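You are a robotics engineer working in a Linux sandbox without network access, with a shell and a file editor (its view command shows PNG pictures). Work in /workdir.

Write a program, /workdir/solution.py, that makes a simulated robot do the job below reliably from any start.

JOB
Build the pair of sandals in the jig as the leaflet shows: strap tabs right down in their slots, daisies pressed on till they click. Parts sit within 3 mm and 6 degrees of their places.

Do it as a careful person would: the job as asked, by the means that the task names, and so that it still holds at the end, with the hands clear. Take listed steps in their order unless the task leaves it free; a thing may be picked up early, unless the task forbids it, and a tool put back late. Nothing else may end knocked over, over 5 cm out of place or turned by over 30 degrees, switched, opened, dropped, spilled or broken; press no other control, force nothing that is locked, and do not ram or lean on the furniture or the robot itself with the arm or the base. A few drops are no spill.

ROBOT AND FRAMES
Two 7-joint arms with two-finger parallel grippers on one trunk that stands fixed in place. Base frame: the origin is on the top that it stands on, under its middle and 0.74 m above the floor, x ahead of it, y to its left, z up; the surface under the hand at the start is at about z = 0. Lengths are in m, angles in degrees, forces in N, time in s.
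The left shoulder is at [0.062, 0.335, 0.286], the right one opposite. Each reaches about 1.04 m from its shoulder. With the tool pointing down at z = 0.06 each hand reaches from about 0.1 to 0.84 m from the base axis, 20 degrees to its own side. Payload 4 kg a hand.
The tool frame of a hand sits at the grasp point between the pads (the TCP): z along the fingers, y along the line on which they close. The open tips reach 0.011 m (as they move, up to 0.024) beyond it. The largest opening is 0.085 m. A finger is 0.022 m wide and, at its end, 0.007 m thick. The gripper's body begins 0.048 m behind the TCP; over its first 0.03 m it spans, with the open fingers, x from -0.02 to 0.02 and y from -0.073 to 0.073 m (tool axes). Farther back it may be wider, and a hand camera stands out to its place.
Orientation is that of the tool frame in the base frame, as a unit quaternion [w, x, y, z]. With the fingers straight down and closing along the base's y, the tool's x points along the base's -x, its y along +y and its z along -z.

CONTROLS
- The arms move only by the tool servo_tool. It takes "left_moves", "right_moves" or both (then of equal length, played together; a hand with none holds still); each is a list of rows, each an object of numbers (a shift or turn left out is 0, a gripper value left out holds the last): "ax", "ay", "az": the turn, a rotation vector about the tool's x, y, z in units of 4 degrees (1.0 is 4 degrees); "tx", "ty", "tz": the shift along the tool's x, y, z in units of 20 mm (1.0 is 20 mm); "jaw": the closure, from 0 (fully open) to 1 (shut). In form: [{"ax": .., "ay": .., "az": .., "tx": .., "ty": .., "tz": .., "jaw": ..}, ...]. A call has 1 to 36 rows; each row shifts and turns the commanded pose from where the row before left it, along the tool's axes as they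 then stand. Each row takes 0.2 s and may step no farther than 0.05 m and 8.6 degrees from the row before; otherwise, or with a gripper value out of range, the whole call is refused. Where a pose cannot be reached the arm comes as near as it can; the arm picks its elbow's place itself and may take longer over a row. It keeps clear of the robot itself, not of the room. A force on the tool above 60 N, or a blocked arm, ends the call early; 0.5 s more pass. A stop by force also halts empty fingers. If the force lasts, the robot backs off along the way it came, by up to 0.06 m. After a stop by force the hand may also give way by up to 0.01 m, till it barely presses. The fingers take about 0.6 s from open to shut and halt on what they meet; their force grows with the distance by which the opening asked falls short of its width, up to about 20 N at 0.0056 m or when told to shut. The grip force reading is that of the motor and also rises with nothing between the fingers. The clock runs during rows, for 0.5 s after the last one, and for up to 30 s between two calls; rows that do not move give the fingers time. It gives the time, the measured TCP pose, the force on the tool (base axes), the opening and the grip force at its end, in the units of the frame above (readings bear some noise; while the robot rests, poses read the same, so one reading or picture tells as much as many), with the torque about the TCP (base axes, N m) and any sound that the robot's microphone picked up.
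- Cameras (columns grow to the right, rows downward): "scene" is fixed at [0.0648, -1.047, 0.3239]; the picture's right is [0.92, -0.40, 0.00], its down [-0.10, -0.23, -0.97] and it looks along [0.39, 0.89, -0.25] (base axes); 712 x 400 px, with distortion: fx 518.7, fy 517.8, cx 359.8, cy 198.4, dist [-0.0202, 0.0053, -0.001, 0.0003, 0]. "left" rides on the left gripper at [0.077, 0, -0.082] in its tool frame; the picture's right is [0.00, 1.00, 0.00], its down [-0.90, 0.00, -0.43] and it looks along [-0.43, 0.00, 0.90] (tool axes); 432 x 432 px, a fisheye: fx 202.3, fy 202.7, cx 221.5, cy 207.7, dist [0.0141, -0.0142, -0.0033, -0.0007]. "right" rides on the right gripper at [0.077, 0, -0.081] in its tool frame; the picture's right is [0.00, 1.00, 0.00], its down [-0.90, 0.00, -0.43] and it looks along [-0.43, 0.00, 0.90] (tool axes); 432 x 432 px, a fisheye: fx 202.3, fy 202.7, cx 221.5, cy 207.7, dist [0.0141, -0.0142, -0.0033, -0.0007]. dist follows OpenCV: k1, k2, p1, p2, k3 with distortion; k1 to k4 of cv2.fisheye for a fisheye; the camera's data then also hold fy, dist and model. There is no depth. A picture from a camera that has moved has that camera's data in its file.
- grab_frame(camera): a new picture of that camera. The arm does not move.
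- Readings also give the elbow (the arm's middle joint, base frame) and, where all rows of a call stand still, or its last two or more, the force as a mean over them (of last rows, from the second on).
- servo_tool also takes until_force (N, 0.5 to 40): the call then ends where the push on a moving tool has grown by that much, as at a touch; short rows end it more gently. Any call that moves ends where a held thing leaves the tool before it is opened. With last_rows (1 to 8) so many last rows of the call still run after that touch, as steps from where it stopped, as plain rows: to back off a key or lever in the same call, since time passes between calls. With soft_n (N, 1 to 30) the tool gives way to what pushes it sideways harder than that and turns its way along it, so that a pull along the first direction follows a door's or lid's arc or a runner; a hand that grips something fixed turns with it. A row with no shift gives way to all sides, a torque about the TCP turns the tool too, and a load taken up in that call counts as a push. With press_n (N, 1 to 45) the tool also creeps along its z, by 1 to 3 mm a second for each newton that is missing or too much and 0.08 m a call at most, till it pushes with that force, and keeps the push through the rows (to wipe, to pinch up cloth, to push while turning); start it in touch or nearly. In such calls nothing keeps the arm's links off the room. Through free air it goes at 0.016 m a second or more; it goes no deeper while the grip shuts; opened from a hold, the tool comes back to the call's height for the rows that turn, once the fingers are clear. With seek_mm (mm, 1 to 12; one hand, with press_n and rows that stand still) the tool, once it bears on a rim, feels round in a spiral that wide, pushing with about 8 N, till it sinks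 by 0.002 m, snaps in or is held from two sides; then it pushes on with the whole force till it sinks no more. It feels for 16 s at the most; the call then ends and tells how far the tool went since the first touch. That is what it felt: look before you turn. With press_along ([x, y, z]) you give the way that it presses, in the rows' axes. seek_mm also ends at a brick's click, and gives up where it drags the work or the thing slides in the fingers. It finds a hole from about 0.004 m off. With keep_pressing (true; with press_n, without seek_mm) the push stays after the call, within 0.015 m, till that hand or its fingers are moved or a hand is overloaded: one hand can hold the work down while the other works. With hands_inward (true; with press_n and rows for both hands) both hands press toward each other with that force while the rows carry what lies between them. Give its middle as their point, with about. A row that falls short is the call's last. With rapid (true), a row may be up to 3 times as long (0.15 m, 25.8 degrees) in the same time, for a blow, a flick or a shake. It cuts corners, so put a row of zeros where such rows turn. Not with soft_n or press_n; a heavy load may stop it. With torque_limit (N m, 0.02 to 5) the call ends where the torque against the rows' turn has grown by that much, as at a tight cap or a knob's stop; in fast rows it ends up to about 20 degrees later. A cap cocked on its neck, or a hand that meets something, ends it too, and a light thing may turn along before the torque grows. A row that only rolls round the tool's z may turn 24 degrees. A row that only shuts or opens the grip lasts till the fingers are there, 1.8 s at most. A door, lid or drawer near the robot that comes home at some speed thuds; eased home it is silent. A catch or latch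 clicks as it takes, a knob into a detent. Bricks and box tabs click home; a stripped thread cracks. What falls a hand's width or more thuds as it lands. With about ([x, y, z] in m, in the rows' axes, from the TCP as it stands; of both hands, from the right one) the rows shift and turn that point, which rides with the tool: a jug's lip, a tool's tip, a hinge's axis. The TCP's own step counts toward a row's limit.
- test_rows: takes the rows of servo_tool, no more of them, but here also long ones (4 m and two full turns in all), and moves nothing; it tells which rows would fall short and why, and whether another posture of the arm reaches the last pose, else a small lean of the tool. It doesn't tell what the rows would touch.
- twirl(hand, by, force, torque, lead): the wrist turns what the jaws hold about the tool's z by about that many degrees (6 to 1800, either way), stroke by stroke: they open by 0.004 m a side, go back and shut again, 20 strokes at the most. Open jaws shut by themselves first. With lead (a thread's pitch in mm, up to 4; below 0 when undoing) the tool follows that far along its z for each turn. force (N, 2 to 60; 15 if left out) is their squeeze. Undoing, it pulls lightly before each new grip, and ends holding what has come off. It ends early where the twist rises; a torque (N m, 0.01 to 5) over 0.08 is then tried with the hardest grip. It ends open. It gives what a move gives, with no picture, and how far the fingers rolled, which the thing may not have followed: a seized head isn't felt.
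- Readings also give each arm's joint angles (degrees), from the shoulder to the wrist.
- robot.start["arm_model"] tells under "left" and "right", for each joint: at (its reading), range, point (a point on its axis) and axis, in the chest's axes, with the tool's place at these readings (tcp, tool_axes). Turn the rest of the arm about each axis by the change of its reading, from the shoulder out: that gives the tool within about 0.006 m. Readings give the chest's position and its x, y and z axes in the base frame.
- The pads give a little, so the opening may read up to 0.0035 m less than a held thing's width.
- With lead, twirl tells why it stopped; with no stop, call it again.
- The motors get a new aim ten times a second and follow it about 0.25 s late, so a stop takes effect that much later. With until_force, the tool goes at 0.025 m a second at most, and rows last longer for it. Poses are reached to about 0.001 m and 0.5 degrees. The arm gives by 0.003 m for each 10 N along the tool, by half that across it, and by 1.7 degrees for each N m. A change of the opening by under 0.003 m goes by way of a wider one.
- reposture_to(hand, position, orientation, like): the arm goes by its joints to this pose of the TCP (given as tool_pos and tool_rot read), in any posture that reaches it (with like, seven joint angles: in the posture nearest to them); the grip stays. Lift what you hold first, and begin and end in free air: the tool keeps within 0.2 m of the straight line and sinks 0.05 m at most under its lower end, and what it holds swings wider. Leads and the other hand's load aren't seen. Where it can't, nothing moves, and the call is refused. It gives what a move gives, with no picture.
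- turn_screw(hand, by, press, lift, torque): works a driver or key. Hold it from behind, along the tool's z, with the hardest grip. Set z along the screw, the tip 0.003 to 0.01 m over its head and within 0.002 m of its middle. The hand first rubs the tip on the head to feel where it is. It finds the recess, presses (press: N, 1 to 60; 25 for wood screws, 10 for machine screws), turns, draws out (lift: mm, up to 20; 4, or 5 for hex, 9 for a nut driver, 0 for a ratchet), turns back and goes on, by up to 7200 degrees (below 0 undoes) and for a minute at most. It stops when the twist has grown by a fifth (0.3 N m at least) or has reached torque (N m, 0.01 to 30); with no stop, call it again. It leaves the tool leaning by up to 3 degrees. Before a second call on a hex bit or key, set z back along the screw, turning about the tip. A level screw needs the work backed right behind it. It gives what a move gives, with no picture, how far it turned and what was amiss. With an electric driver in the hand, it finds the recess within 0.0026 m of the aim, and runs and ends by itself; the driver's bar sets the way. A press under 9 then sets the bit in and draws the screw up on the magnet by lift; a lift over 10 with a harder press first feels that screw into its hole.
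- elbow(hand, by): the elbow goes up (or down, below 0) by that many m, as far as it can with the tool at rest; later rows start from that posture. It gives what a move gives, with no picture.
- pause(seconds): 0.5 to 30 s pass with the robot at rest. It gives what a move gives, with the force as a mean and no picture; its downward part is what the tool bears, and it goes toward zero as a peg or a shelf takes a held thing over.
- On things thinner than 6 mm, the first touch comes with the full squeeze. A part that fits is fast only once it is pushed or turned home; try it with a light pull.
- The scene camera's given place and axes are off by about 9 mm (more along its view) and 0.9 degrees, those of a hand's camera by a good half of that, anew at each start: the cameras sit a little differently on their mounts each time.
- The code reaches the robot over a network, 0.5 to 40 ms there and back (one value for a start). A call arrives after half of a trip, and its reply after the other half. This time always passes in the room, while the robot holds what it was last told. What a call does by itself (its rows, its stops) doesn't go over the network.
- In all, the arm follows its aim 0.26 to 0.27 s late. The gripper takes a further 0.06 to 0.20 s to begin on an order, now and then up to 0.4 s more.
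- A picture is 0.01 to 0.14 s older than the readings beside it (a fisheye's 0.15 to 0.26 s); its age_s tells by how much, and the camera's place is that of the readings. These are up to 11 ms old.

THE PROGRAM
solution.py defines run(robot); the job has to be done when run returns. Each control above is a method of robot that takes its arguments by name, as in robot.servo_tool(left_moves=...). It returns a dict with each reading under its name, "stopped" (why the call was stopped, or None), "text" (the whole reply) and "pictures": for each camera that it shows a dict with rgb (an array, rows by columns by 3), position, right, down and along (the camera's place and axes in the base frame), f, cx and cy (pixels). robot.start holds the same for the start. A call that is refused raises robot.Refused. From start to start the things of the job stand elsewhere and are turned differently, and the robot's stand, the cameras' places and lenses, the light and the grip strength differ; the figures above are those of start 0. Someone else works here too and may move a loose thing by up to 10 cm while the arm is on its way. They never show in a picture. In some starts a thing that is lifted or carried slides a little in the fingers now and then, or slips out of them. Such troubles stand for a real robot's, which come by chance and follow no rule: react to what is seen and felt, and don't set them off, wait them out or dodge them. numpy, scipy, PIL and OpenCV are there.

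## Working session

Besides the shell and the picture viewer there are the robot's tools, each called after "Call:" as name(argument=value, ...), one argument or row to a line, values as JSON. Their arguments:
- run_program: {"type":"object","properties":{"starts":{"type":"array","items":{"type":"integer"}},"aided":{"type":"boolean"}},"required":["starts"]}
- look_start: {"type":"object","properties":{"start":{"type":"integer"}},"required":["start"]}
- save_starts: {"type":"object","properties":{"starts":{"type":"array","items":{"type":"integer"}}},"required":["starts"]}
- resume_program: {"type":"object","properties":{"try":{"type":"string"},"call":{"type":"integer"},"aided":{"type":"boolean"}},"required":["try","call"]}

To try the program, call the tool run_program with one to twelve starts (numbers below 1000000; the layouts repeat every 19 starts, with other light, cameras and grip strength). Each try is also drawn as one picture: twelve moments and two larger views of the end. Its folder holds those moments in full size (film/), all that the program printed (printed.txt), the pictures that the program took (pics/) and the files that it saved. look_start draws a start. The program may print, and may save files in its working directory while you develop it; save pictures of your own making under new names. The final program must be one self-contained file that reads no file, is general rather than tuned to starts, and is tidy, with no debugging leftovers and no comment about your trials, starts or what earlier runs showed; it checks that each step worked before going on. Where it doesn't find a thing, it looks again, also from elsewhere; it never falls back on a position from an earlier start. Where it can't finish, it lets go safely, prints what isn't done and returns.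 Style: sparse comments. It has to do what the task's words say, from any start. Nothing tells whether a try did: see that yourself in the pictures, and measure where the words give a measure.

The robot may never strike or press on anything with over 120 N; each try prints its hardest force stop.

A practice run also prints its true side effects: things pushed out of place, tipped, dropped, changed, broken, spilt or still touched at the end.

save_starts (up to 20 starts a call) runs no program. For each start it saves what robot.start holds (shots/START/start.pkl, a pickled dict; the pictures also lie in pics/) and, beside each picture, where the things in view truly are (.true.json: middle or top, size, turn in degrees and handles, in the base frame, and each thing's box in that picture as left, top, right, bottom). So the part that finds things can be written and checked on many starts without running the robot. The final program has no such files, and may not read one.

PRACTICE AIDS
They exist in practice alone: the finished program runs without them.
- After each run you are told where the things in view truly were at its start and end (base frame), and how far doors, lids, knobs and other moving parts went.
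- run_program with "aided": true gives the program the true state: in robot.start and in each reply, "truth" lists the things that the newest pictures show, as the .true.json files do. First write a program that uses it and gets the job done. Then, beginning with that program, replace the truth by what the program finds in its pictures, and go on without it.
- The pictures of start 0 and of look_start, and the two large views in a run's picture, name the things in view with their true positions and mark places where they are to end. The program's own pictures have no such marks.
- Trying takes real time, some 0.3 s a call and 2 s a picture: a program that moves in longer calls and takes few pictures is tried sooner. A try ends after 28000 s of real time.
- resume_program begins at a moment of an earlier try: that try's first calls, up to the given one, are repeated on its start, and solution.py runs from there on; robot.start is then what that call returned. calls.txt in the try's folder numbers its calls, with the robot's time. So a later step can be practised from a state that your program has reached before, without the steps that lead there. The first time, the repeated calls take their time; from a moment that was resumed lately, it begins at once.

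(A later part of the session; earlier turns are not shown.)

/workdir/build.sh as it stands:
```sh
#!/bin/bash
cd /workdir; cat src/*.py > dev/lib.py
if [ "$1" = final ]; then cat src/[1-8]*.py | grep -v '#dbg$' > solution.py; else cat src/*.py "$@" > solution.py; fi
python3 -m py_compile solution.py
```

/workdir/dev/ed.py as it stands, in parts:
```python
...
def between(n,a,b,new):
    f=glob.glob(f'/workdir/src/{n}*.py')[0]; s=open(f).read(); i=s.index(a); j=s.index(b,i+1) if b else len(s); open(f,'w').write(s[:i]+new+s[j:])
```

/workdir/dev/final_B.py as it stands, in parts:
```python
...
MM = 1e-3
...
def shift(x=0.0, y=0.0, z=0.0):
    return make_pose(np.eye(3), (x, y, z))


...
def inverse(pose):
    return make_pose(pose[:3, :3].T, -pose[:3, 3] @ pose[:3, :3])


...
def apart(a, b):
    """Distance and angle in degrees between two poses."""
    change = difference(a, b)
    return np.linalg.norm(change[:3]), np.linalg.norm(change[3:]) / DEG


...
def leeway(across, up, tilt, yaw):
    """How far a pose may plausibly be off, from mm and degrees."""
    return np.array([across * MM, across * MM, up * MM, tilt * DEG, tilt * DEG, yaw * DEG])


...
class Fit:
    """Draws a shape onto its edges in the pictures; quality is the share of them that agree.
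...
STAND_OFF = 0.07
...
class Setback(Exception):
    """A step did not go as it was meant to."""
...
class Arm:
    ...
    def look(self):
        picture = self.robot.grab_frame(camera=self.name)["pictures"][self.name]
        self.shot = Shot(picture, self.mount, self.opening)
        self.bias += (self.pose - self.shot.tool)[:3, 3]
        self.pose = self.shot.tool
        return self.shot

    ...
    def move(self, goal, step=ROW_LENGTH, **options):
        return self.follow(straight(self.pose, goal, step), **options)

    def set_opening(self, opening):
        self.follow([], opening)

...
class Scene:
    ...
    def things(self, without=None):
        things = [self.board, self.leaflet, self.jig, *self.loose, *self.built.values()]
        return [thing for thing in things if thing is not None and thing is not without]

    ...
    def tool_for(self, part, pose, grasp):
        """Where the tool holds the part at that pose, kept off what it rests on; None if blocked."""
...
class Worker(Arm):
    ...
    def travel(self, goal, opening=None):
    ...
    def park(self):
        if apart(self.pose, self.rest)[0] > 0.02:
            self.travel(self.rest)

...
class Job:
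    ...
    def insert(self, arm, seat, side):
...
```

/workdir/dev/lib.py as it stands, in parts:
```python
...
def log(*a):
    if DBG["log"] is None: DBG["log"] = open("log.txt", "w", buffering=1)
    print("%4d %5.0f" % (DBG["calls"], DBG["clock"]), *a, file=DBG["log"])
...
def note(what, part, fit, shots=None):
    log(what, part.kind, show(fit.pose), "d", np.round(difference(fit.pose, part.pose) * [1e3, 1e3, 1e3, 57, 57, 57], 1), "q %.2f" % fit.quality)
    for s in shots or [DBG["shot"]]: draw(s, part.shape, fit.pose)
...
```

Call:
resume_program(
  try="034_start188",
  call=96,
)

```text
start 188: the program ran to its end; ended at 173 s after 4 calls; force stops 1, the hardest at 60 N; side effects: sandal sole r is still touched; picture: runs/035_start188/film.png
truly, at the start (base frame, m): sandal jig middle [0.286, -0.11, 0.019], turned -90.0 degrees; left rubber sole middle [0.294, 0.179, 0.023], turned -90.0 degrees; left cork platform middle [0.223, 0.066, 0.017], turned 95.0 degrees; left footbed middle [0.271, 0.311, 0.014], turned 77.0 degrees; toe strap middle [0.465, 0.343, 0.03], turned 31.0 degrees; instep strap middle [0.524, 0.192, 0.031], turned 29.0 degrees; right rubber sole middle [0.294, -0.294, 0.023], turned -90.0 degrees; right cork platform middle [0.301, -0.588, 0.014], turned 61.0 degrees; right footbed middle [0.308, -0.402, 0.014], turned -86.0 degrees; toe strap middle [0.459, -0.33, 0.037], turned -90.0 degrees; instep strap middle [0.549, -0.412, 0.031], turned -43.0 degrees; daisy middle [0.457, -0.148, 0.014], turned 4.0 degrees; sandal leaflet middle [0.601, -0.066, 0.133], turned -89.0 degrees; sandal board middle [0.324, -0.11, 0.013], turned -90.0 degrees
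truly, at the end (base frame, m): sandal jig middle [0.286, -0.11, 0.019], turned -90.0 degrees; left rubber sole middle [0.288, -0.054, 0.035], turned -90.0 degrees; left cork platform middle [0.223, 0.066, 0.017], turned 95.0 degrees; left footbed middle [0.271, 0.311, 0.014], turned 77.0 degrees; toe strap middle [0.465, 0.343, 0.03], turned 31.0 degrees; instep strap middle [0.524, 0.192, 0.031], turned 29.0 degrees; right rubber sole middle [0.26, -0.31, 0.023], turned -91.0 degrees; right cork platform middle [0.301, -0.588, 0.014], turned 61.0 degrees; right footbed middle [0.308, -0.402, 0.014], turned -86.0 degrees; toe strap middle [0.459, -0.33, 0.037], turned -90.0 degrees; instep strap middle [0.549, -0.412, 0.031], turned -43.0 degrees; daisy middle [0.457, -0.148, 0.014], turned 4.0 degrees; sandal board middle [0.324, -0.11, 0.013], turned -90.0 degrees; sandal leaflet middle [0.601, -0.066, 0.133], turned -89.0 degrees
['clock: 171.5', 'right_tool_pos: [0.2695, -0.2977, 0.0324]', 'right_tool_rot: [0.006, 0.996, -0.016, -0.086]', 'right_wrist_force: [2.0, -1.1, 1.5]', 'right_mean force: [0.97, -0.03, 1.88]', 'right_ft_torque: [-0.07, -0.04, 0.09]', 'right_gripper_width: 0.0756', 'right_finger_force: 1.0', 'right_joint angles: [12.4, 30.7, 6.8, 140.3, -12.1, 19.6, 3.6]', 'right_elbow: [0.2727, -0.2905, 0.6451]', "right joints allow a turn about the tool's z of: [250.0, -270.0]"]
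['clock: 172.7', 'right_tool_pos: [0.2701, -0.2947, 0.0423]', 'right_tool_rot: [-0.004, 0.996, -0.017, -0.083]', 'right_wrist_force: [0.4, -0.9, 0.6]', 'right_mean force: [-0.13, 2.19, 15.13]', 'right_ft_torque: [0.0, 0.0, -0.03]', 'right_gripper_width: 0.0', 'right_finger_force: 29.3', 'right_joint angles: [11.4, 28.4, 6.1, 140.3, -12.4, 21.3, 4.2]', 'right_elbow: [0.2582, -0.2962, 0.6546]', "right joints allow a turn about the tool's z of: [250.0, -270.0]", 'stops so far: 1, the hardest at 60 N', 'stopped in row 1 (right hand): the force on the tool passed its limit at 60 N (the readings are from after the stop); the commanded pose is now the measured one']
```

```bash
cd /workdir && ./build.sh final && md5sum solution.py dev/final_B.py; ls runs/035*/pics | tail -12; python3 - <<'E'
from PIL import Image
import glob
fs=['runs/034_start188/pics/113_right.png']+sorted(glob.glob('runs/035*/pics/*right.png'))[-2:]
W=Image.new('RGB',(560*3,560))
for i,f in enumerate(fs): W.paste(Image.open(f).resize((560,560)),(560*i,0))
W.save('v/a.png'); print(fs)
E
```

```text
f34f3c787e8dcf8e43101b09c377e950  solution.py
f34f3c787e8dcf8e43101b09c377e950  dev/final_B.py
118_right.json
118_right.png
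119_scene.json
119_scene.png
121_right.json
121_right.png
['runs/034_start188/pics/113_right.png', 'runs/035_start188/pics/118_right.png', 'runs/035_start188/pics/121_right.png']
```

View /workdir/v/a.png

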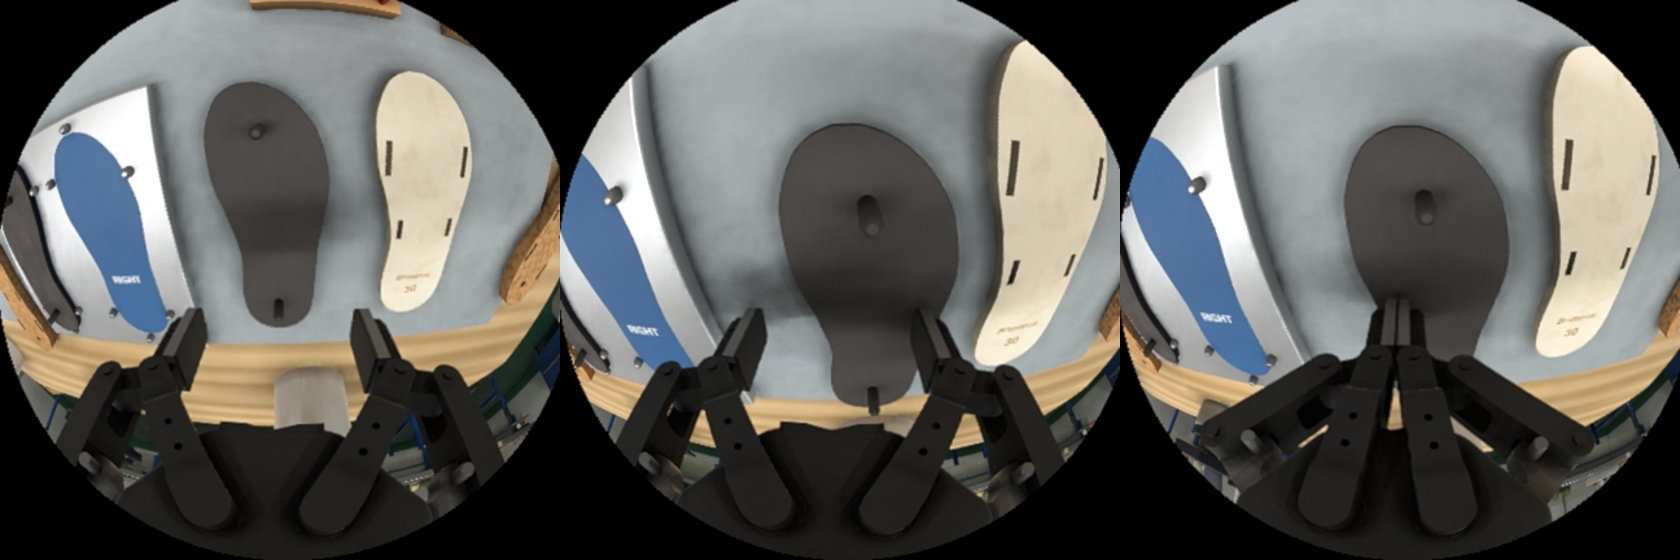

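```bash
cd /workdir && python3 - <<'E'
import sys; sys.path.insert(0,'dev')
from ed import *
between('60','    def clasp(self','        x, _, z = (inverse(part.pose','''    def confirm(self, part, least):
        """The part's pose in a new picture, which must show it about where it was."""
        if self.dazzled:
            return part.pose
        others = self.scene.things(part)
        fit = Fit(part.shape, [self.look()], part.pose, leeway(3, 0.3, 0.7, 3), others=others)
        note("hover" if least > 0.5 else "last", part, fit)  #dbg
        if fit.quality < least * part.quality or apart(fit.pose, part.pose)[0] > 5 * MM:
            raise Setback(f"the {part.kind} is no longer where it was")
        return fit.pose

    def clasp(self, part, grasp):
        self.partner.park()
        self.set_opening(grasp.opening)
        self.travel(part.pose @ grasp.tool @ shift(z=-STAND_OFF))
        grip = inverse(part.pose) @ self.scene.tool_for(part, part.pose, grasp)
        part.pose = self.confirm(part, 0.65)
        if not all(self.move(part.pose @ grip @ shift(z=-back), until_force=5) for back in (0.01, 0)):
            raise Setback(f"the fingers cannot get round the {part.kind}")
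        self.confirm(part, 0.3)
''')
E
grep -n "def confirm(" -A34 src/60_work.py; grep -n "def tool_for" -A28 src/50_plan.py; ./build.sh
```

```text
144:    def confirm(self, part, least):
145-        """The part's pose in a new picture, which must show it about where it was."""
146-        if self.dazzled:
147-            return part.pose
148-        others = self.scene.things(part)
149-        fit = Fit(part.shape, [self.look()], part.pose, leeway(3, 0.3, 0.7, 3), others=others)
150-        note("hover" if least > 0.5 else "last", part, fit)  #dbg
151-        if fit.quality < least * part.quality or apart(fit.pose, part.pose)[0] > 5 * MM:
152-            raise Setback(f"the {part.kind} is no longer where it was")
153-        return fit.pose
154-
155-    def clasp(self, part, grasp):
156-        self.partner.park()
157-        self.set_opening(grasp.opening)
158-        self.travel(part.pose @ grasp.tool @ shift(z=-STAND_OFF))
159-        grip = inverse(part.pose) @ self.scene.tool_for(part, part.pose, grasp)
160-        part.pose = self.confirm(part, 0.65)
161-        if not all(self.move(part.pose @ grip @ shift(z=-back), until_force=5) for back in (0.01, 0)):
162-            raise Setback(f"the fingers cannot get round the {part.kind}")
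163-        self.confirm(part, 0.3)
164-        x, _, z = (inverse(part.pose @ grasp.tool) @ self.pose)[:3, 3]
165-        self.set_opening(0)
166-        log("width", self.opening, grasp.width, "off %.1f %.1f" % (x * 1e3, z * 1e3))  #dbg
167-        if not -5 * MM < self.opening - grasp.width < 4 * MM:
168-            self.set_opening(grasp.opening)
169-            raise Setback(f"the fingers did not close on the {part.kind}")
170-        self.held, self.grip, self.width = part, grasp.tool @ shift(x, 0, z), grasp.width
171-
172-    def take(self, part, grasp):
173-        self.clasp(part, grasp)
174-        self.move(shift(z=0.025) @ self.pose, 0.01)
175-        self.see_grip()
176-
177-    def shove(self, part, tool, way):
178-        self.partner.park()
149:    def tool_for(self, part, pose, grasp):
150-        """Where the tool holds the part at that pose, kept off what it rests on; None if blocked."""
151-        tool = pose @ grasp.tool
152-        lacking = MM - self.room(hand_things(tool, grasp.width)[0], MM, part)
153-        tool = shift(z=lacking) @ tool
154-        stages = [(0, grasp.width)] + [(back, grasp.opening) for back in (0, 0.015, 0.04, STAND_OFF)]
155-        rooms = (self.hand_room(tool @ shift(z=-back), opening, MM, part) for back, opening in stages)
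156-        return tool if lacking < 3 * MM and all(room > 0.4 * MM for room in rooms) else None
157-
158-    def tightness(self, part, pose, grasp):
159-        tool = self.tool_for(part, pose, grasp)
160-        if tool is None:
161-            return np.inf
162-        bodies = zip(hand_things(shift(z=3 * MM) @ tool, grasp.opening), (4 * MM, 0.018, 0.025))
163-        return sum(2 - 2 * self.room(body, ample, part) / ample for body, ample in bodies)
164-
165-    def free_spots(self, part):
166-        """Places on the board that lie apart from each other, with the room the part would have."""
167-        holders = np.vstack([prism.skin(0.01) for prism in self.board.shape.prisms[1:]])
168-        skins = [transform(thing.pose, thing.shape.skin) for thing in self.on_board(part)]
169-        points = np.vstack([*skins, transform(self.board.pose, holders)])
170-        grid = product(np.arange(-0.08, 0.13, 0.02), np.arange(-0.4, 0.41, 0.02))
171-        spots = [spot for spot in grid if min(self.board.shape.most[:2] - np.abs(spot)) > 0.06]
172-        spots = transform(self.board.pose, at_height(spots, THICKNESS["board"] * MM))
173-        rooms = np.minimum(cKDTree(points[:, :2]).query(spots[:, :2])[0] - part.shape.radius, 0.04)
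174-        kept = []
175-        for i in np.argsort(-rooms - 0.1 * spots[:, 0]):
176-            alone = all(np.linalg.norm(spots[i] - spots[j]) > 0.07 for j in kept)
177-            if alone and rooms[i] > -0.045 * abs(part.side):
```

Call:
run_program(
  starts=[188,190,193,194,195,196,199,208],
)

```text
start 188: the program ran to its end; ended at 837 s after 592 calls; force stops 0; side effects: none; picture: runs/036_start188/film.png
truly, at the start (base frame, m): sandal jig middle [0.286, -0.11, 0.019], turned -90.0 degrees; left rubber sole middle [0.294, 0.179, 0.023], turned -90.0 degrees; left cork platform middle [0.223, 0.066, 0.017], turned 95.0 degrees; left footbed middle [0.271, 0.311, 0.014], turned 77.0 degrees; toe strap middle [0.465, 0.343, 0.03], turned 31.0 degrees; instep strap middle [0.524, 0.192, 0.031], turned 29.0 degrees; right rubber sole middle [0.294, -0.294, 0.023], turned -90.0 degrees; right cork platform middle [0.301, -0.588, 0.014], turned 61.0 degrees; right footbed middle [0.308, -0.402, 0.014], turned -86.0 degrees; toe strap middle [0.459, -0.33, 0.037], turned -90.0 degrees; instep strap middle [0.549, -0.412, 0.031], turned -43.0 degrees; daisy middle [0.457, -0.148, 0.014], turned 4.0 degrees; sandal leaflet middle [0.601, -0.066, 0.133], turned -89.0 degrees; sandal board middle [0.324, -0.11, 0.013], turned -90.0 degrees
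truly, at the end (base frame, m): sandal jig middle [0.286, -0.11, 0.019], turned -90.0 degrees; left rubber sole middle [0.29, -0.054, 0.035], turned -90.0 degrees; left cork platform middle [0.29, -0.054, 0.037], turned -90.0 degrees; left footbed middle [0.29, -0.054, 0.05], turned -90.0 degrees; toe strap middle [0.33, -0.054, 0.066], turned 90.0 degrees; instep strap middle [0.278, -0.049, 0.071], turned -90.0 degrees; right rubber sole middle [0.29, -0.166, 0.035], turned -90.0 degrees; right cork platform middle [0.291, -0.166, 0.037], turned -90.0 degrees; right footbed middle [0.291, -0.166, 0.05], turned -90.0 degrees; toe strap middle [0.331, -0.166, 0.066], turned -90.0 degrees; instep strap middle [0.279, -0.17, 0.071], turned -90.0 degrees; daisy middle [0.33, -0.054, 0.092], turned -46.0 degrees; daisy middle [0.331, -0.166, 0.092], turned -45.0 degrees
Trying again: the sole slipped out of the fingers.
Trying again: the right hand has no clear way.
Both sandals are built.

start 190: the program ran to its end; ended at 832 s after 591 calls; force stops 0; side effects: none; picture: runs/036_start190/film.png
truly, at the start (base frame, m): sandal jig middle [0.286, -0.11, 0.019], turned -90.0 degrees; left rubber sole middle [0.28, 0.228, 0.023], turned 98.0 degrees; left cork platform middle [0.294, 0.074, 0.017], turned -90.0 degrees; left footbed middle [0.28, 0.338, 0.014], turned -91.0 degrees; toe strap middle [0.521, 0.297, 0.026], turned 75.0 degrees; instep strap middle [0.541, 0.153, 0.031], turned 75.0 degrees; right rubber sole middle [0.294, -0.294, 0.023], turned -90.0 degrees; right cork platform middle [0.303, -0.553, 0.017], turned -99.0 degrees; right footbed middle [0.223, -0.402, 0.014], turned -89.0 degrees; toe strap middle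 [0.455, -0.378, 0.035], turned 142.0 degrees; instep strap middle [0.525, -0.489, 0.01], turned 110.0 degrees; daisy middle [0.456, 0.169, 0.014], turned 64.0 degrees; daisy middle [0.447, -0.056, 0.014], turned -49.0 degrees; sandal leaflet middle [0.594, -0.11, 0.133], turned -90.0 degrees; sandal board middle [0.324, -0.11, 0.013], turned -90.0 degrees
truly, at the end (base frame, m): sandal jig middle [0.286, -0.11, 0.019], turned -90.0 degrees; left rubber sole middle [0.289, -0.054, 0.035], turned -90.0 degrees; left cork platform middle [0.289, -0.054, 0.037], turned -90.0 degrees; left footbed middle [0.289, -0.054, 0.05], turned -90.0 degrees; toe strap middle [0.329, -0.053, 0.066], turned 90.0 degrees; instep strap middle [0.277, -0.049, 0.071], turned 90.0 degrees; right rubber sole middle [0.29, -0.166, 0.035], turned -90.0 degrees; right cork platform middle [0.29, -0.166, 0.037], turned -90.0 degrees; right footbed middle [0.29, -0.166, 0.05], turned -90.0 degrees; toe strap middle [0.33, -0.166, 0.066], turned 90.0 degrees; instep strap middle [0.278, -0.171, 0.071], turned 90.0 degrees; daisy middle [0.329, -0.053, 0.092], turned 90.0 degrees; daisy middle [0.33, -0.166, 0.092], turned 179.0 degrees
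Trying again: the left hand has no clear way.
Both sandals are built.

start 193: the program ran to its end; ended at 788 s after 568 calls; force stops 0; side effects: none; picture: runs/036_start193/film.png
truly, at the start (base frame, m): sandal jig middle [0.336, -0.06, 0.019], turned -90.0 degrees; left rubber sole middle [0.344, 0.229, 0.023], turned -90.0 degrees; left cork platform middle [0.344, 0.124, 0.017], turned -90.0 degrees; left footbed middle [0.352, 0.414, 0.012], turned -28.0 degrees; toe strap middle [0.508, 0.395, 0.03], turned 86.0 degrees; instep strap middle [0.488, 0.202, 0.04], turned -130.0 degrees; right rubber sole middle [0.344, -0.244, 0.023], turned -90.0 degrees; right cork platform middle [0.394, -0.519, 0.016], turned -26.0 degrees; right footbed middle [0.248, -0.408, 0.014], turned -3.0 degrees; toe strap middle [0.496, -0.198, 0.035], turned 132.0 degrees; instep strap middle [0.572, -0.428, 0.01], turned -91.0 degrees; daisy middle [0.579, 0.248, 0.005], turned -158.0 degrees; daisy middle [0.683, -0.388, 0.005], turned -159.0 degrees; sandal board middle [0.374, -0.06, 0.013], turned -90.0 degrees; sandal leaflet middle [0.647, -0.033, 0.133], turned -90.0 degrees
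truly, at the end (base frame, m): sandal jig middle [0.336, -0.06, 0.019], turned -90.0 degrees; left rubber sole middle [0.339, -0.004, 0.035], turned -90.0 degrees; left cork platform middle [0.339, -0.004, 0.037], turned -90.0 degrees; left footbed middle [0.339, -0.004, 0.05], turned -90.0 degrees; toe strap middle [0.379, -0.003, 0.066], turned 90.0 degrees; instep strap middle [0.327, 0.001, 0.071], turned -90.0 degrees; right rubber sole middle [0.34, -0.116, 0.035], turned -90.0 degrees; right cork platform middle [0.34, -0.116, 0.037], turned -90.0 degrees; right footbed middle [0.34, -0.116, 0.05], turned -90.0 degrees; toe strap middle [0.38, -0.116, 0.066], turned 90.0 degrees; instep strap middle [0.328, -0.12, 0.071], turned 90.0 degrees; daisy middle [0.379, -0.003, 0.092], turned 43.0 degrees; daisy middle [0.38, -0.116, 0.092], turned 0.0 degrees
Trying again: the fingers cannot get round the sole.
Both sandals are built.

start 194: the program ran to its end; ended at 786 s after 583 calls; force stops 0; side effects: none; picture: runs/036_start194/film.png
truly, at the start (base frame, m): sandal jig middle [0.336, -0.01, 0.019], turned -90.0 degrees; left rubber sole middle [0.344, 0.279, 0.023], turned -90.0 degrees; left cork platform middle [0.344, 0.174, 0.017], turned -90.0 degrees; left footbed middle [0.369, 0.474, 0.011], turned -32.0 degrees; toe strap middle [0.66, 0.343, 0.014], turned -71.0 degrees; instep strap middle [0.474, 0.197, 0.04], turned -82.0 degrees; right rubber sole middle [0.344, -0.194, 0.023], turned -90.0 degrees; right cork platform middle [0.258, -0.439, 0.017], turned -117.0 degrees; right footbed middle [0.344, -0.299, 0.014], turned -90.0 degrees; toe strap middle [0.509, -0.23, 0.037], turned -90.0 degrees;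 instep strap middle [0.567, -0.409, 0.031], turned -164.0 degrees; daisy middle [0.608, 0.248, 0.005], turned 0.0 degrees; daisy middle [0.407, -0.387, 0.014], turned -68.0 degrees; sandal leaflet middle [0.644, -0.01, 0.133], turned -90.0 degrees; sandal board middle [0.374, -0.01, 0.013], turned -90.0 degrees
truly, at the end (base frame, m): sandal jig middle [0.336, -0.01, 0.019], turned -90.0 degrees; left rubber sole middle [0.339, 0.046, 0.035], turned -90.0 degrees; left cork platform middle [0.339, 0.047, 0.037], turned -90.0 degrees; left footbed middle [0.339, 0.047, 0.05], turned -90.0 degrees; toe strap middle [0.38, 0.047, 0.066], turned -90.0 degrees; instep strap middle [0.327, 0.051, 0.071], turned -90.0 degrees; right rubber sole middle [0.34, -0.065, 0.035], turned -90.0 degrees; right cork platform middle [0.339, -0.065, 0.037], turned -90.0 degrees; right footbed middle [0.339, -0.065, 0.05], turned -90.0 degrees; toe strap middle [0.379, -0.066, 0.066], turned -90.0 degrees; instep strap middle [0.328, -0.07, 0.071], turned -90.0 degrees; daisy middle [0.38, 0.047, 0.092], turned -89.0 degrees; daisy middle [0.379, -0.066, 0.092], turned -46.0 degrees
Trying again: the footbed is no longer where it was.
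Trying again: the footbed slipped out of the fingers.
Both sandals are built.

start 195: the program ran to its end; ended at 703 s after 513 calls; force stops 0; side effects: none; picture: runs/036_start195/film.png
truly, at the start (base frame, m): sandal jig middle [0.336, -0.16, 0.019], turned -90.0 degrees; left rubber sole middle [0.243, 0.135, 0.023], turned 97.0 degrees; left cork platform middle [0.344, 0.024, 0.017], turned -90.0 degrees; left footbed middle [0.448, 0.297, 0.012], turned 105.0 degrees; toe strap middle [0.55, 0.148, 0.03], turned 48.0 degrees; instep strap middle [0.455, 0.101, 0.04], turned -30.0 degrees; right rubber sole middle [0.344, -0.344, 0.023], turned -90.0 degrees; right cork platform middle [0.28, -0.626, 0.015], turned 107.0 degrees; right footbed middle [0.344, -0.449, 0.014], turned -90.0 degrees; toe strap middle [0.501, -0.427, 0.035], turned -14.0 degrees; instep strap middle [0.42, -0.537, 0.04], turned -116.0 degrees; daisy middle [0.425, 0.179, 0.014], turned 138.0 degrees; daisy middle [0.51, -0.189, 0.014], turned -151.0 degrees; sandal leaflet middle [0.644, -0.16, 0.133], turned -90.0 degrees; sandal board middle [0.374, -0.16, 0.013], turned -90.0 degrees
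truly, at the end (base frame, m): sandal jig middle [0.336, -0.16, 0.019], turned -90.0 degrees; left rubber sole middle [0.34, -0.106, 0.035], turned -90.0 degrees; left cork platform middle [0.34, -0.106, 0.037], turned -90.0 degrees; left footbed middle [0.34, -0.106, 0.05], turned -90.0 degrees; toe strap middle [0.38, -0.106, 0.066], turned 90.0 degrees; instep strap middle [0.329, -0.101, 0.071], turned 90.0 degrees; right rubber sole middle [0.34, -0.215, 0.035], turned -90.0 degrees; right cork platform middle [0.34, -0.215, 0.037], turned -90.0 degrees; right footbed middle [0.34, -0.215, 0.05], turned -90.0 degrees; toe strap middle [0.38, -0.216, 0.066], turned -90.0 degrees; instep strap middle [0.328, -0.22, 0.071], turned -90.0 degrees; daisy middle [0.38, -0.106, 0.092], turned 90.0 degrees; daisy middle [0.38, -0.216, 0.092], turned 89.0 degrees; sandal board middle [0.374, -0.16, 0.013], turned -90.0 degrees; sandal leaflet middle [0.644, -0.16, 0.133], turned -90.0 degrees
Both sandals are built.

start 196: the program ran to its end; ended at 706 s after 523 calls; force stops 0; side effects: none; picture: runs/036_start196/film.png
truly, at the start (base frame, m): sandal jig middle [0.336, -0.21, 0.019], turned -90.0 degrees; left rubber sole middle [0.344, 0.079, 0.023], turned -90.0 degrees; left cork platform middle [0.31, -0.028, 0.017], turned 93.0 degrees; left footbed middle [0.344, 0.231, 0.014], turned -76.0 degrees; toe strap middle [0.509, 0.13, 0.037], turned -90.0 degrees; instep strap middle [0.509, 0.01, 0.042], turned -90.0 degrees; right rubber sole middle [0.344, -0.394, 0.023], turned -90.0 degrees; right cork platform middle [0.251, -0.697, 0.013], turned -119.0 degrees; right footbed middle [0.286, -0.517, 0.014], turned -110.0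 degrees; toe strap middle [0.572, -0.47, 0.026], turned 45.0 degrees; instep strap middle [0.472, -0.59, 0.04], turned 71.0 degrees; daisy middle [0.697, 0.078, 0.005], turned 150.0 degrees; daisy middle [0.509, -0.25, 0.014], turned -11.0 degrees; sandal board middle [0.374, -0.21, 0.013], turned -90.0 degrees; sandal leaflet middle [0.649, -0.208, 0.133], turned -91.0 degrees
truly, at the end (base frame, m): sandal jig middle [0.336, -0.21, 0.019], turned -90.0 degrees; left rubber sole middle [0.339, -0.154, 0.035], turned -90.0 degrees; left cork platform middle [0.338, -0.154, 0.037], turned -90.0 degrees; left footbed middle [0.338, -0.154, 0.05], turned -90.0 degrees; toe strap middle [0.378, -0.153, 0.066], turned -90.0 degrees; instep strap middle [0.326, -0.15, 0.071], turned -90.0 degrees; right rubber sole middle [0.34, -0.266, 0.035], turned -90.0 degrees; right cork platform middle [0.34, -0.266, 0.037], turned -90.0 degrees; right footbed middle [0.34, -0.266, 0.05], turned -90.0 degrees; toe strap middle [0.381, -0.266, 0.066], turned 90.0 degrees; instep strap middle [0.328, -0.271, 0.071], turned 90.0 degrees; daisy middle [0.378, -0.153, 0.092], turned 134.0 degrees; daisy middle [0.381, -0.266, 0.092], turned -44.0 degrees; sandal board middle [0.374, -0.21, 0.013], turned -90.0 degrees; sandal leaflet middle [0.649, -0.208, 0.133], turned -91.0 degrees
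Both sandals are built.

start 199: the program ran to its end; ended at 892 s after 653 calls; force stops 0; side effects: none; picture: runs/036_start199/film.png
truly, at the start (base frame, m): sandal jig middle [0.336, -0.11, 0.019], turned -90.0 degrees; left rubber sole middle [0.344, 0.179, 0.023], turned -90.0 degrees; left cork platform middle [0.344, 0.074, 0.017], turned -90.0 degrees; left footbed middle [0.426, 0.362, 0.012], turned -165.0 degrees; toe strap middle [0.519, 0.194, 0.03], turned -7.0 degrees; instep strap middle [0.519, 0.02, 0.019], turned 50.0 degrees; right rubber sole middle [0.344, -0.294, 0.023], turned -90.0 degrees; right cork platform middle [0.317, -0.598, 0.013], turned -103.0 degrees; right footbed middle [0.331, -0.473, 0.014], turned 91.0 degrees; toe strap middle [0.489, -0.255, 0.035], turned 88.0 degrees; instep strap middle [0.443, -0.416, 0.019], turned 105.0 degrees; daisy middle [0.498, -0.029, 0.014], turned -44.0 degrees; daisy middle [0.487, -0.563, 0.013], turned -46.0 degrees; sandal leaflet middle [0.644, -0.11, 0.133], turned -90.0 degrees; sandal board middle [0.374, -0.11, 0.013], turned -90.0 degrees
truly, at the end (base frame, m): sandal jig middle [0.336, -0.11, 0.019], turned -90.0 degrees; left rubber sole middle [0.339, -0.055, 0.035], turned -90.0 degrees; left cork platform middle [0.34, -0.055, 0.037], turned -89.0 degrees; left footbed middle [0.34, -0.055, 0.05], turned -89.0 degrees; toe strap middle [0.38, -0.054, 0.066], turned 91.0 degrees; instep strap middle [0.328, -0.05, 0.071], turned -89.0 degrees; right rubber sole middle [0.34, -0.166, 0.035], turned -90.0 degrees; right cork platform middle [0.341, -0.166, 0.037], turned -90.0 degrees; right footbed middle [0.341, -0.166, 0.05], turned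 -90.0 degrees; toe strap middle [0.381, -0.167, 0.066], turned 90.0 degrees; instep strap middle [0.329, -0.171, 0.071], turned 90.0 degrees; daisy middle [0.38, -0.054, 0.092], turned 46.0 degrees; daisy middle [0.381, -0.167, 0.092], turned -44.0 degrees
Trying again: the sole slipped out of the fingers.
Trying again: the sole is no longer where it was.
Trying again: the cork slipped out of the fingers.
Trying again: the daisy slipped out of the fingers.
Both sandals are built.

start 208: the program ran to its end; ended at 746 s after 547 calls; force stops 0; side effects: none; picture: runs/036_start208/film.png
truly, at the start (base frame, m): sandal jig middle [0.336, -0.01, 0.019], turned -90.0 degrees; left rubber sole middle [0.344, 0.279, 0.023], turned -90.0 degrees; left cork platform middle [0.359, 0.171, 0.017], turned -88.0 degrees; left footbed middle [0.335, 0.453, 0.012], turned 52.0 degrees; toe strap middle [0.478, 0.431, 0.03], turned 68.0 degrees; instep strap middle [0.581, 0.233, 0.031], turned 25.0 degrees; right rubber sole middle [0.344, -0.194, 0.023], turned -90.0 degrees; right cork platform middle [0.315, -0.453, 0.017], turned -87.0 degrees; right footbed middle [0.304, -0.321, 0.014], turned -68.0 degrees; toe strap middle [0.509, -0.23, 0.037], turned -90.0 degrees; instep strap middle [0.65, -0.368, 0.031], turned 151.0 degrees; daisy middle [0.499, 0.078, 0.014], turned -51.0 degrees; daisy middle [0.505, -0.44, 0.014], turned 78.0 degrees; sandal board middle [0.374, -0.01, 0.013], turned -90.0 degrees; sandal leaflet middle [0.644, -0.01, 0.133], turned -90.0 degrees
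truly, at the end (base frame, m): sandal jig middle [0.336, -0.01, 0.019], turned -90.0 degrees; left rubber sole middle [0.339, 0.046, 0.035], turned -90.0 degrees; left cork platform middle [0.339, 0.046, 0.037], turned -89.0 degrees; left footbed middle [0.34, 0.046, 0.05], turned -89.0 degrees; toe strap middle [0.379, 0.047, 0.066], turned 91.0 degrees; instep strap middle [0.327, 0.05, 0.071], turned 91.0 degrees; right rubber sole middle [0.34, -0.065, 0.035], turned -90.0 degrees; right cork platform middle [0.34, -0.064, 0.037], turned -90.0 degrees; right footbed middle [0.34, -0.064, 0.05], turned -90.0 degrees; toe strap middle [0.381, -0.065, 0.066], turned -89.0 degrees; instep strap middle [0.328, -0.069, 0.071], turned 90.0 degrees; daisy middle [0.379, 0.047, 0.092], turned 1.0 degrees; daisy middle [0.381, -0.065, 0.092], turned 136.0 degrees; drum heel middle [0.441, -0.41, -0.175], turned -87.0 degrees; prism heel middle [0.541, -0.41, -0.165], turned -95.0 degrees
Both sandals are built.
```

```bash
cd /workdir; cat > dev/margins.py <<'E'
import glob,re,collections,sys,numpy as np
D=collections.defaultdict(list)
for f in sum((glob.glob(f'runs/{r}*/log.txt') for r in sys.argv[2:]),[]):
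    kind=None
    for l in open(f):
        m=re.search(r'===== (.*) -?1',l)
        if m: kind=m[1]
        m=re.match(r' *(\d+) +\d+ (%s).* q ([\d.]+)'%sys.argv[1],l)
        if m: D[m[2],kind].append((float(m[3]),f.split('/')[1][9:]+':'+m[1]))
for k in sorted(D):
    v=sorted(D[k]); q=np.array([a for a,_ in v]); print(k,len(q),'med %.2f'%np.median(q),' '.join('%.2f@%s'%x for x in v[:4]))
E
python3 dev/margins.py 'last|base' 036; grep -E "SETBACK|RETRY|SQUARE|UNSEATED|JIG MOVED|PUSH|DROP" runs/036_*/log.txt; grep -h " last " runs/036_*/log.txt | python3 -c "
import sys,re,numpy as np
d=[np.linalg.norm(np.array(re.search(r'd \[([^\]]*)\] q',l)[1].split(),float)[:3]) for l in sys.stdin]; print(np.sort(d)[-8:])"
```

```text
('base', 'cork') 18 med 0.85 0.79@194:141 0.80@188:246 0.82@188:212 0.82@194:178
('base', 'daisy') 16 med 0.81 0.72@194:513 0.76@193:533 0.77@195:479 0.78@194:549
('base', 'footbed') 16 med 0.89 0.71@190:217 0.84@190:254 0.84@194:219 0.87@193:233
('base', 'instep strap') 17 med 0.85 0.61@194:435 0.63@193:456 0.77@194:472 0.78@188:435
('base', 'sole') 16 med 0.95 0.91@194:67 0.92@190:67 0.92@208:104 0.93@188:121
('base', 'toe strap') 16 med 0.90 0.81@194:355 0.84@194:393 0.88@188:360 0.88@193:351
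('last', 'cork') 18 med 0.77 0.69@195:135 0.71@208:172 0.73@190:136 0.74@194:135
('last', 'daisy') 17 med 0.74 0.61@196:443 0.67@195:437 0.68@194:507 0.68@194:543
('last', 'footbed') 18 med 0.91 0.00@194:251 0.89@190:211 0.89@190:248 0.90@196:213
('last', 'instep strap') 22 med 0.77 0.60@208:430 0.65@199:441 0.66@199:487 0.70@188:429
('last', 'sole') 19 med 0.92 0.01@199:118 0.88@190:61 0.88@193:116 0.90@195:98
('last', 'toe strap') 17 med 0.81 0.69@196:331 0.70@195:326 0.72@195:287 0.75@194:326
runs/036_start188/log.txt: 101   176 SETBACK the sole slipped out of the fingers
runs/036_start188/log.txt: 205   309 RETRY
runs/036_start188/log.txt: 216   343 SETBACK the right hand has no clear way
runs/036_start190/log.txt: 375   519 SETBACK the left hand has no clear way
runs/036_start193/log.txt:  96   168 SETBACK the fingers cannot get round the sole
runs/036_start194/log.txt: 251   355 SETBACK the footbed is no longer where it was
runs/036_start194/log.txt: 274   395 SETBACK the footbed slipped out of the fingers
runs/036_start199/log.txt:  67   138 SETBACK the sole slipped out of the fingers
runs/036_start199/log.txt: 118   198 SETBACK the sole is no longer where it was
runs/036_start199/log.txt: 172   268 SETBACK the cork slipped out of the fingers
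runs/036_start199/log.txt: 455   628 RETRY
runs/036_start199/log.txt: 594   800 SETBACK the daisy slipped out of the fingers
[0.86023253 0.86023253 1.00498756 1.00498756 1.08166538 1.11803399
 1.14455231 1.25698051]
```

```bash
cd /workdir; awk '$1>=183 && $1<=252' runs/036_start188/log.txt | cut -c1-190 | grep -v "  \. left"; echo; awk '$1>=362 && $1<=392' runs/036_start190/log.txt | cut -c1-220
```

```text
 183   276 locate cork [300.5 -587.0 6.3] yaw 150.8 lean 5.6 d [-0.4 -0.4 -0.  -1.   0.5 -0.1] q 0.88
 183   276 plan r6/6(0.0) r0/0(1.7) 2
 184   277    . right 2  err 0.1 0.1 [ 226.1 -611.6  107.8] F [-0.4 -0.2  0.3] J [-30  24  39 126 -26  38  10] w 75.1 
 186   280    . right 9  err 0.3 0.3 [ 326.8 -605.6   95.7] F [ 0.2 -0.4 -0.3] J [-32  31  24 112 -21  46  38] w 75.1 
 187   280 hover cork [300.3 -586.9 6.3] yaw 150.8 lean 5.7 d [-0.2  0.2 -0.   0.   0.   0. ] q 0.87
 188   283    . right 4 {'until_force': 5} err 1.5 0.3 [ 326.9 -599.4   34.5] F [ 0.  -0.2  0.8] J [-35  38  19 115 -27  36  42] w 75.1 
 189   284    . right 3 {'until_force': 5} err 0.7 0.6 [ 326.  -598.6   26.5] F [ 0.  -0.5  0. ] J [-35  39  18 116 -27  34  43] w 75.1 
 190   284 last cork [300.6 -586.7 6.3] yaw 150.9 lean 5.6 d [ 0.2  0.2  0.  -0.  -0.   0. ] q 0.81
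 191   286    . right 2  err 0.4 0.2 [ 326.4 -598.9   26.9] F [-0.1 -0.5  0.1] J [-35  39  19 116 -27  34  43] w 56.7 
 191   286 width 0.0567 0.057 off 0.2 -0.8
 192   288    . right 5  err 0.1 0.0 [ 326.3 -598.9   52. ] F [-0.3 -0.6 -1.2] J [-34  36  20 115 -25  38  41] w 56.7 
 193   288 grip [-0.  -0.6 -0.2  0.2 -0.4  0.3] q 0.78
 195   295    . right 32  err 3.8 0.4 [297.4 -85.1  95.6] F [ 0.3  0.1 -0.9] J [ 20  28 -32 122  25  36 108] w 55.9 
 196   295 grip [-3.4  0.6  4.1 -0.4  5.7 -0.8] q 0.71
 196   295 base sole [289.6 -165.2 21.2] yaw -0.2 lean 0.0 d [ 0.3  0.2 -0.   0.  -0.  -0.1] q 0.84
 198   297    . right 5  err 1.2 0.1 [ 256.  -169.5   84.1] F [ 0.4  0.4 -0.8] J [ 25  19 -24 142  36  20  96] w 55.9 
 199   298    . right 5 {'press_n': 3} err 5.2 0.0 [ 255.4 -169.5   78.9] F [-0.3  0.4 -0.6] J [ 26  20 -22 142  38  19  95] w 55.9 
 200   298 grip [ 0.7  0.   2.6 -0.1  4.  -0. ] q 0.84
 201   299    . right 2  err 1.1 0.2 [ 255.9 -167.6   75.3] F [-0.7 -0.2 -0.5] J [ 36  20 -16 145  53  16  76] w 55.9 
 202   303    . right 15 {'press_n': 5} err 5.7 0.4 [ 255.7 -168.2   69.6] F [-1.9 -2.  -0.1] J [ 38  21 -13 146  57  15  72] w 55.9 
 202   303    at [ 0.3  0.2 17.5 -0.2 -0.1 -0.3] [-1.9 -2.  -0.1]
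 203   306    . right 6 {'press_n': 13} err 10.0 0.2 [ 255.7 -167.5   59.6] F [-4.1 -1.2  4.2] J [  3  44 -68 145  82  49  40] w 55.9 
 203   306    at [ 0.3  1.   7.6 -0.1 -0.3 -0.2] [-4.1 -1.2  4.2]
 204   307    . right 3  err 1.2 0.1 [ 255.8 -167.7   59.6] F [-3.3 -0.4  0. ] J [  2  44 -68 145  82  49  40] w 55.9 
 204   307    at [ 0.4  0.8  7.5 -0.1 -0.1 -0.2] [-3.3 -0.4  0. ]
 205   309    . right 10  err 1.6 0.2 [ 257.  -167.1   82.9] F [ 0.   0.2 -0.7] J [ -2  40 -73 143  73  50  49] w 55.9 
 205   309 RETRY
 206   316    . right 6 {'until_force': 10} err 0.8 0.0 [ 256.9 -167.3  219.2] F [-0.4 -0.6 -1.5] J [ -30   33 -109  128   44   70   77] w 55.9 
 207   317    . right 3  err 0.0 0.0 [ 256.9 -167.3  219.2] F [-0.4 -0.3 -0.6] J [ -30   33 -109  128   44   70   77] w 55.9 
 208   322    . right UNWIND  err 1.4 0.2 [ 421.2 -166.8  219.5] F [-0.4 -0.2  0. ] J [ 22  17  -3 103   1  60  -1] w 55.9 
 209   323    . right 2  err 0.2 0.0 [ 421.  -166.8  219.5] F [ 0.   0.  -0.1] J [ 22  17  -3 103   1  60  -1] w 55.9 
 211   329    . right 24  err 2.5 0.3 [287.3 -85.1  95.4] F [-0.1  0.2 -0.1] J [ 31  25 -30 129  41  31  83] w 55.9 
 212   329 grip [-0.1  0.   0.2 -0.1 -0.1 -0. ] q 0.84
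 212   329 base sole [289.7 -164.1 21.2] yaw 0.1 lean 0.0 d [ 0.   1.1 -0.   0.  -0.   0.3] q 0.82
 213   335    . right 6 {'until_force': 10} err 0.5 0.1 [286.9 -85.  220.2] F [0.4 0.  0.2] J [ 16  10 -43 117  18  53 108] w 55.9 
 214   336    . right 3  err 0.1 0.0 [286.9 -85.  220.1] F [ 0.5 -0.5 -0.2] J [ 16  10 -43 117  18  53 108] w 55.9 
 215   342    . right UNWIND  err 0.8 0.2 [419.8 -84.3 219.7] F [-0.3 -0.4 -0.3] J [33 22 -2 96  1 62  0] w 55.9 
 216   343    . right 2  err 0.1 0.0 [419.8 -84.3 219.8] F [ 0.3 -0.3 -0.7] J [33 22 -2 96  1 62  0] w 55.9 
 216   343 SETBACK the right hand has no clear way
 217   345    . right 6  err 0.8 0.0 [420.  -84.5 259.1] F [0.  1.  0.2] J [33 20 -2 91  0 69  0] w 55.9 
 219   348    . right 10  err 0.7 0.3 [337.5 134.   57.6] F [ 0.4 -0.6 -0.2] J [ 56  49   2  80 -11  56 -51] w 55.9 
 220   348 grip [ 0.2 -0.   0.1  0.3  0.1 -0.1] q 0.76
 221   350    . right 4 {'until_force': 4} err 0.9 0.5 [338.5 134.3  38. ] F [ 0.1 -0.6 -0.4] J [ 55  51   1  80 -11  54 -50] w 55.9 
 222   351    . right 7 {'until_force': 2.5} err 3.6 0.3 [337.9 135.   33.1] F [-1.3  0.4  0.1] J [ 55  52   1  79 -11  55 -50] w 55.9 stopped in row 5: touch
 223   352    . right 2  err 0.1 0.5 [338.  135.   33.2] F [-0.6  0.6 -0.7] J [ 55  52   1  79 -11  54 -50] w 65.8 
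 224   354    . right 6  err 1.2 0.1 [350.6 134.2 101.7] F [ 0.  -0.7 -0.1] J [ 54  47   2  75 -10  64 -51] w 65.8 
 225   356    . right 6  err 0.1 0.0 [362.1 133.7 170.8] F [-0.1  0.1  0.2] J [ 54  43   2  68 -10  74 -52] w 65.8 
 227   360    . right 19  err 3.1 0.4 [ 432.8 -519.1  201.1] F [-1.4  0.3  0.5] J [-10  22  24 101 -10  59  11] w 65.8 
 233   366 locate cork [303.7 130.7 9.1] yaw -179.9 lean 0.3 d [ 0.1 -0.7 -0.9 -0.1 -0.3  0.1] q 0.87
 233   366 plan l0/0(0.0) l0/0(1.1) 2
 237   371 hover cork [303.7 130.3 9.1] yaw 180.0 lean 0.2 d [-0.1 -0.5 -0.   0.1 -0.  -0.1] q 0.89
 240   376 last cork [303.6 130.1 9.1] yaw -179.9 lean 0.1 d [-0.  -0.2 -0.   0.2  0.   0.1] q 0.84
 241   377 width 0.0573 0.057 off -0.9 -0.5
 243   379 grip [-0.2 -0.2  0.1  0.1 -0.3  0.1] q 0.75
 246   386 grip [-0.  -0.  -0.1  0.4 -0.  -0.1] q 0.55
 246   386 base sole [290.9 -164.8 21.2] yaw 0.0 lean 0.0 d [ 1.2 -0.7 -0.   0.  -0.  -0.1] q 0.80
 250   389 grip [ 0.   0.  -0.   0.1  0.  -0. ] q 0.61
 252   393    at [-0.5 -0.9  0.  -0.4 -0.1 -0. ] [-0.9  0.9  3.9]

 362   501    . left 4 {'until_force': 5} err 0.4 0.5 [524.4 157.   55.6] F [ 0.1 -0.3 -0.1] J [ 61  49  56 129  61 -36 -80] w 70.1 
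 363   502    . left 3 {'until_force': 5} err 0.5 0.4 [528.8 155.6  46.5] F [0.3 0.1 0.5] J [ 61  51  55 128  59 -36 -80] w 70.1 
 364   502 last instep strap [540.2 153.4 0.1] yaw -15.1 lean 0.3 d [-1.1  0.6 -0.1  0.3  1.  -0.9] q 0.83
 365   504    . left 2  err 0.2 0.4 [529.1 156.1  46.4] F [0.1 0.4 0.1] J [ 61  50  54 128  60 -35 -81] w 53.3 
 365   504 width 0.0533 0.05221342614461812 off -0.5 0.4
 366   506    . left 5  err 0.6 0.1 [529.5 155.6  71.4] F [0.3 0.3 0.1] J [ 62  46  55 127  67 -32 -86] w 53.3 
 367   506 grip [-0.8  0.  -1.1 -0.3 -0.8  1. ] q 0.80
 368   512    . left 6 {'until_force': 10} err 1.4 0.1 [528.6 154.5 219.6] F [-0.1  0.3  0.7] J [  79   31   78  118  119  -36 -131] w 53.3 
 369   514    . left 5  err 0.9 0.1 [420.6 155.1 219.3] F [-0.8  0.2 -0.3] J [ 110   26  100  133  125  -30 -137] w 53.3 
 370   514    . left UNWIND  err 0.9 33.2 [420.6 155.1 219.3] F [-0.8  0.2 -0.3] J [ 110   26  100  133  125  -30 -137] w 53.3 
 371   515    . left 2  err 0.1 0.0 [420.6 155.  219.4] F [-0.1 -0.3  0.2] J [ 110   26  100  133  125  -30 -137] w 53.3 
 372   517    . left 3 {'until_force': 10} err 0.3 0.1 [420.7 155.  220.3] F [-0.1 -0.7  0.2] J [ 110   26  101  133  125  -30 -137] w 53.3 
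 373   518    . left 3  err 0.7 0.1 [419.9 155.7 220.1] F [-0.9 -0.3  0.3] J [ 110   26  101  133  125  -30 -137] w 53.3 
 374   518    . left UNWIND  err 0.1 33.2 [419.9 155.7 220.1] F [-0.9 -0.3  0.3] J [ 110   26  101  133  125  -30 -137] w 53.3 
 375   519    . left 2  err 0.0 0.1 [419.9 155.7 220.1] F [ 0.3 -0.3 -0.6] J [ 110   26  101  133  125  -30 -137] w 53.3 
 375   519 SETBACK the left hand has no clear way
 376   521    . left 6  err 0.5 0.0 [419.5 155.5 260. ] F [0.3 0.  0.8] J [ 117   28  113  128  132  -39 -143] w 53.3 
 377   522    . left 3 {'until_force': 10} err 0.1 0.1 [419.5 155.6 260. ] F [-0.1  0.  -0.7] J [ 117   28  113  128  132  -39 -143] w 53.3 
 378   523    . left 3  err 0.1 0.0 [419.4 155.5 260. ] F [-0.2  0.4 -0.3] J [ 117   28  113  128  132  -39 -143] w 53.3 
 379   523    . left UNWIND  err 40.0 33.2 [419.4 155.5 260. ] F [-0.2  0.4 -0.3] J [ 117   28  113  128  132  -39 -143] w 53.3 
 380   524    . left 2  err 0.0 0.0 [419.4 155.5 260. ] F [-0.2 -0.9  0. ] J [ 117   28  113  128  132  -39 -143] w 53.3 
 381   526    . left 3 {'until_force': 10} err 0.0 0.0 [419.4 155.5 260. ] F [-0.6  1.  -0.1] J [ 117   28  113  128  132  -39 -143] w 53.3 
 382   527    . left 3  err 0.0 0.1 [419.4 155.5 260. ] F [ 0.7  0.8 -0.4] J [ 117   28  113  128  132  -39 -143] w 53.3 
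 383   527    . left UNWIND  err 40.0 33.2 [419.4 155.5 260. ] F [ 0.7  0.8 -0.4] J [ 117   28  113  128  132  -39 -143] w 53.3 
 384   528    . left 2  err 0.0 0.1 [419.4 155.5 260. ] F [0.1 0.6 0.2] J [ 117   28  113  128  132  -39 -143] w 53.3 
 385   537    . left 28 {'until_force': 2.5} err 63.1 0.0 [420.2 154.8  63.1] F [-0.4  0.4 -0.1] J [ 75  46  60 145  49 -37 -72] w 53.3 stopped in row 21: touch
 386   538    . left 2  err 1.2 0.0 [419.  155.1  63. ] F [0.2 0.2 0.2] J [ 75  45  60 145  48 -36 -71] w 63.6 
 387   541    . left 6  err 0.6 0.2 [384.3 163.  122.8] F [ 0.6  0.  -0.6] J [  1  24 -46 145 -70 -33  48] w 63.6 
 389   544    . left 7  err 0.8 0.1 [427.3 154.2 120.5] F [-0.4  1.2  0.4] J [ -13   42  -60  108 -136  -56  138] w 85.2 
 391   550    . left 5 {'until_force': 10} err 0.8 0.0 [427.2 154.7 220. ] F [ 1.4  0.5 -0.2] J [ -18   35  -70  100 -145  -70  145] w 85.2 
 392   551    . left 3  err 0.7 0.0 [420.3 154.4 220.6] F [0.3 0.9 0.7] J [ -19   34  -69  101 -146  -69  146] w 85.2 
```

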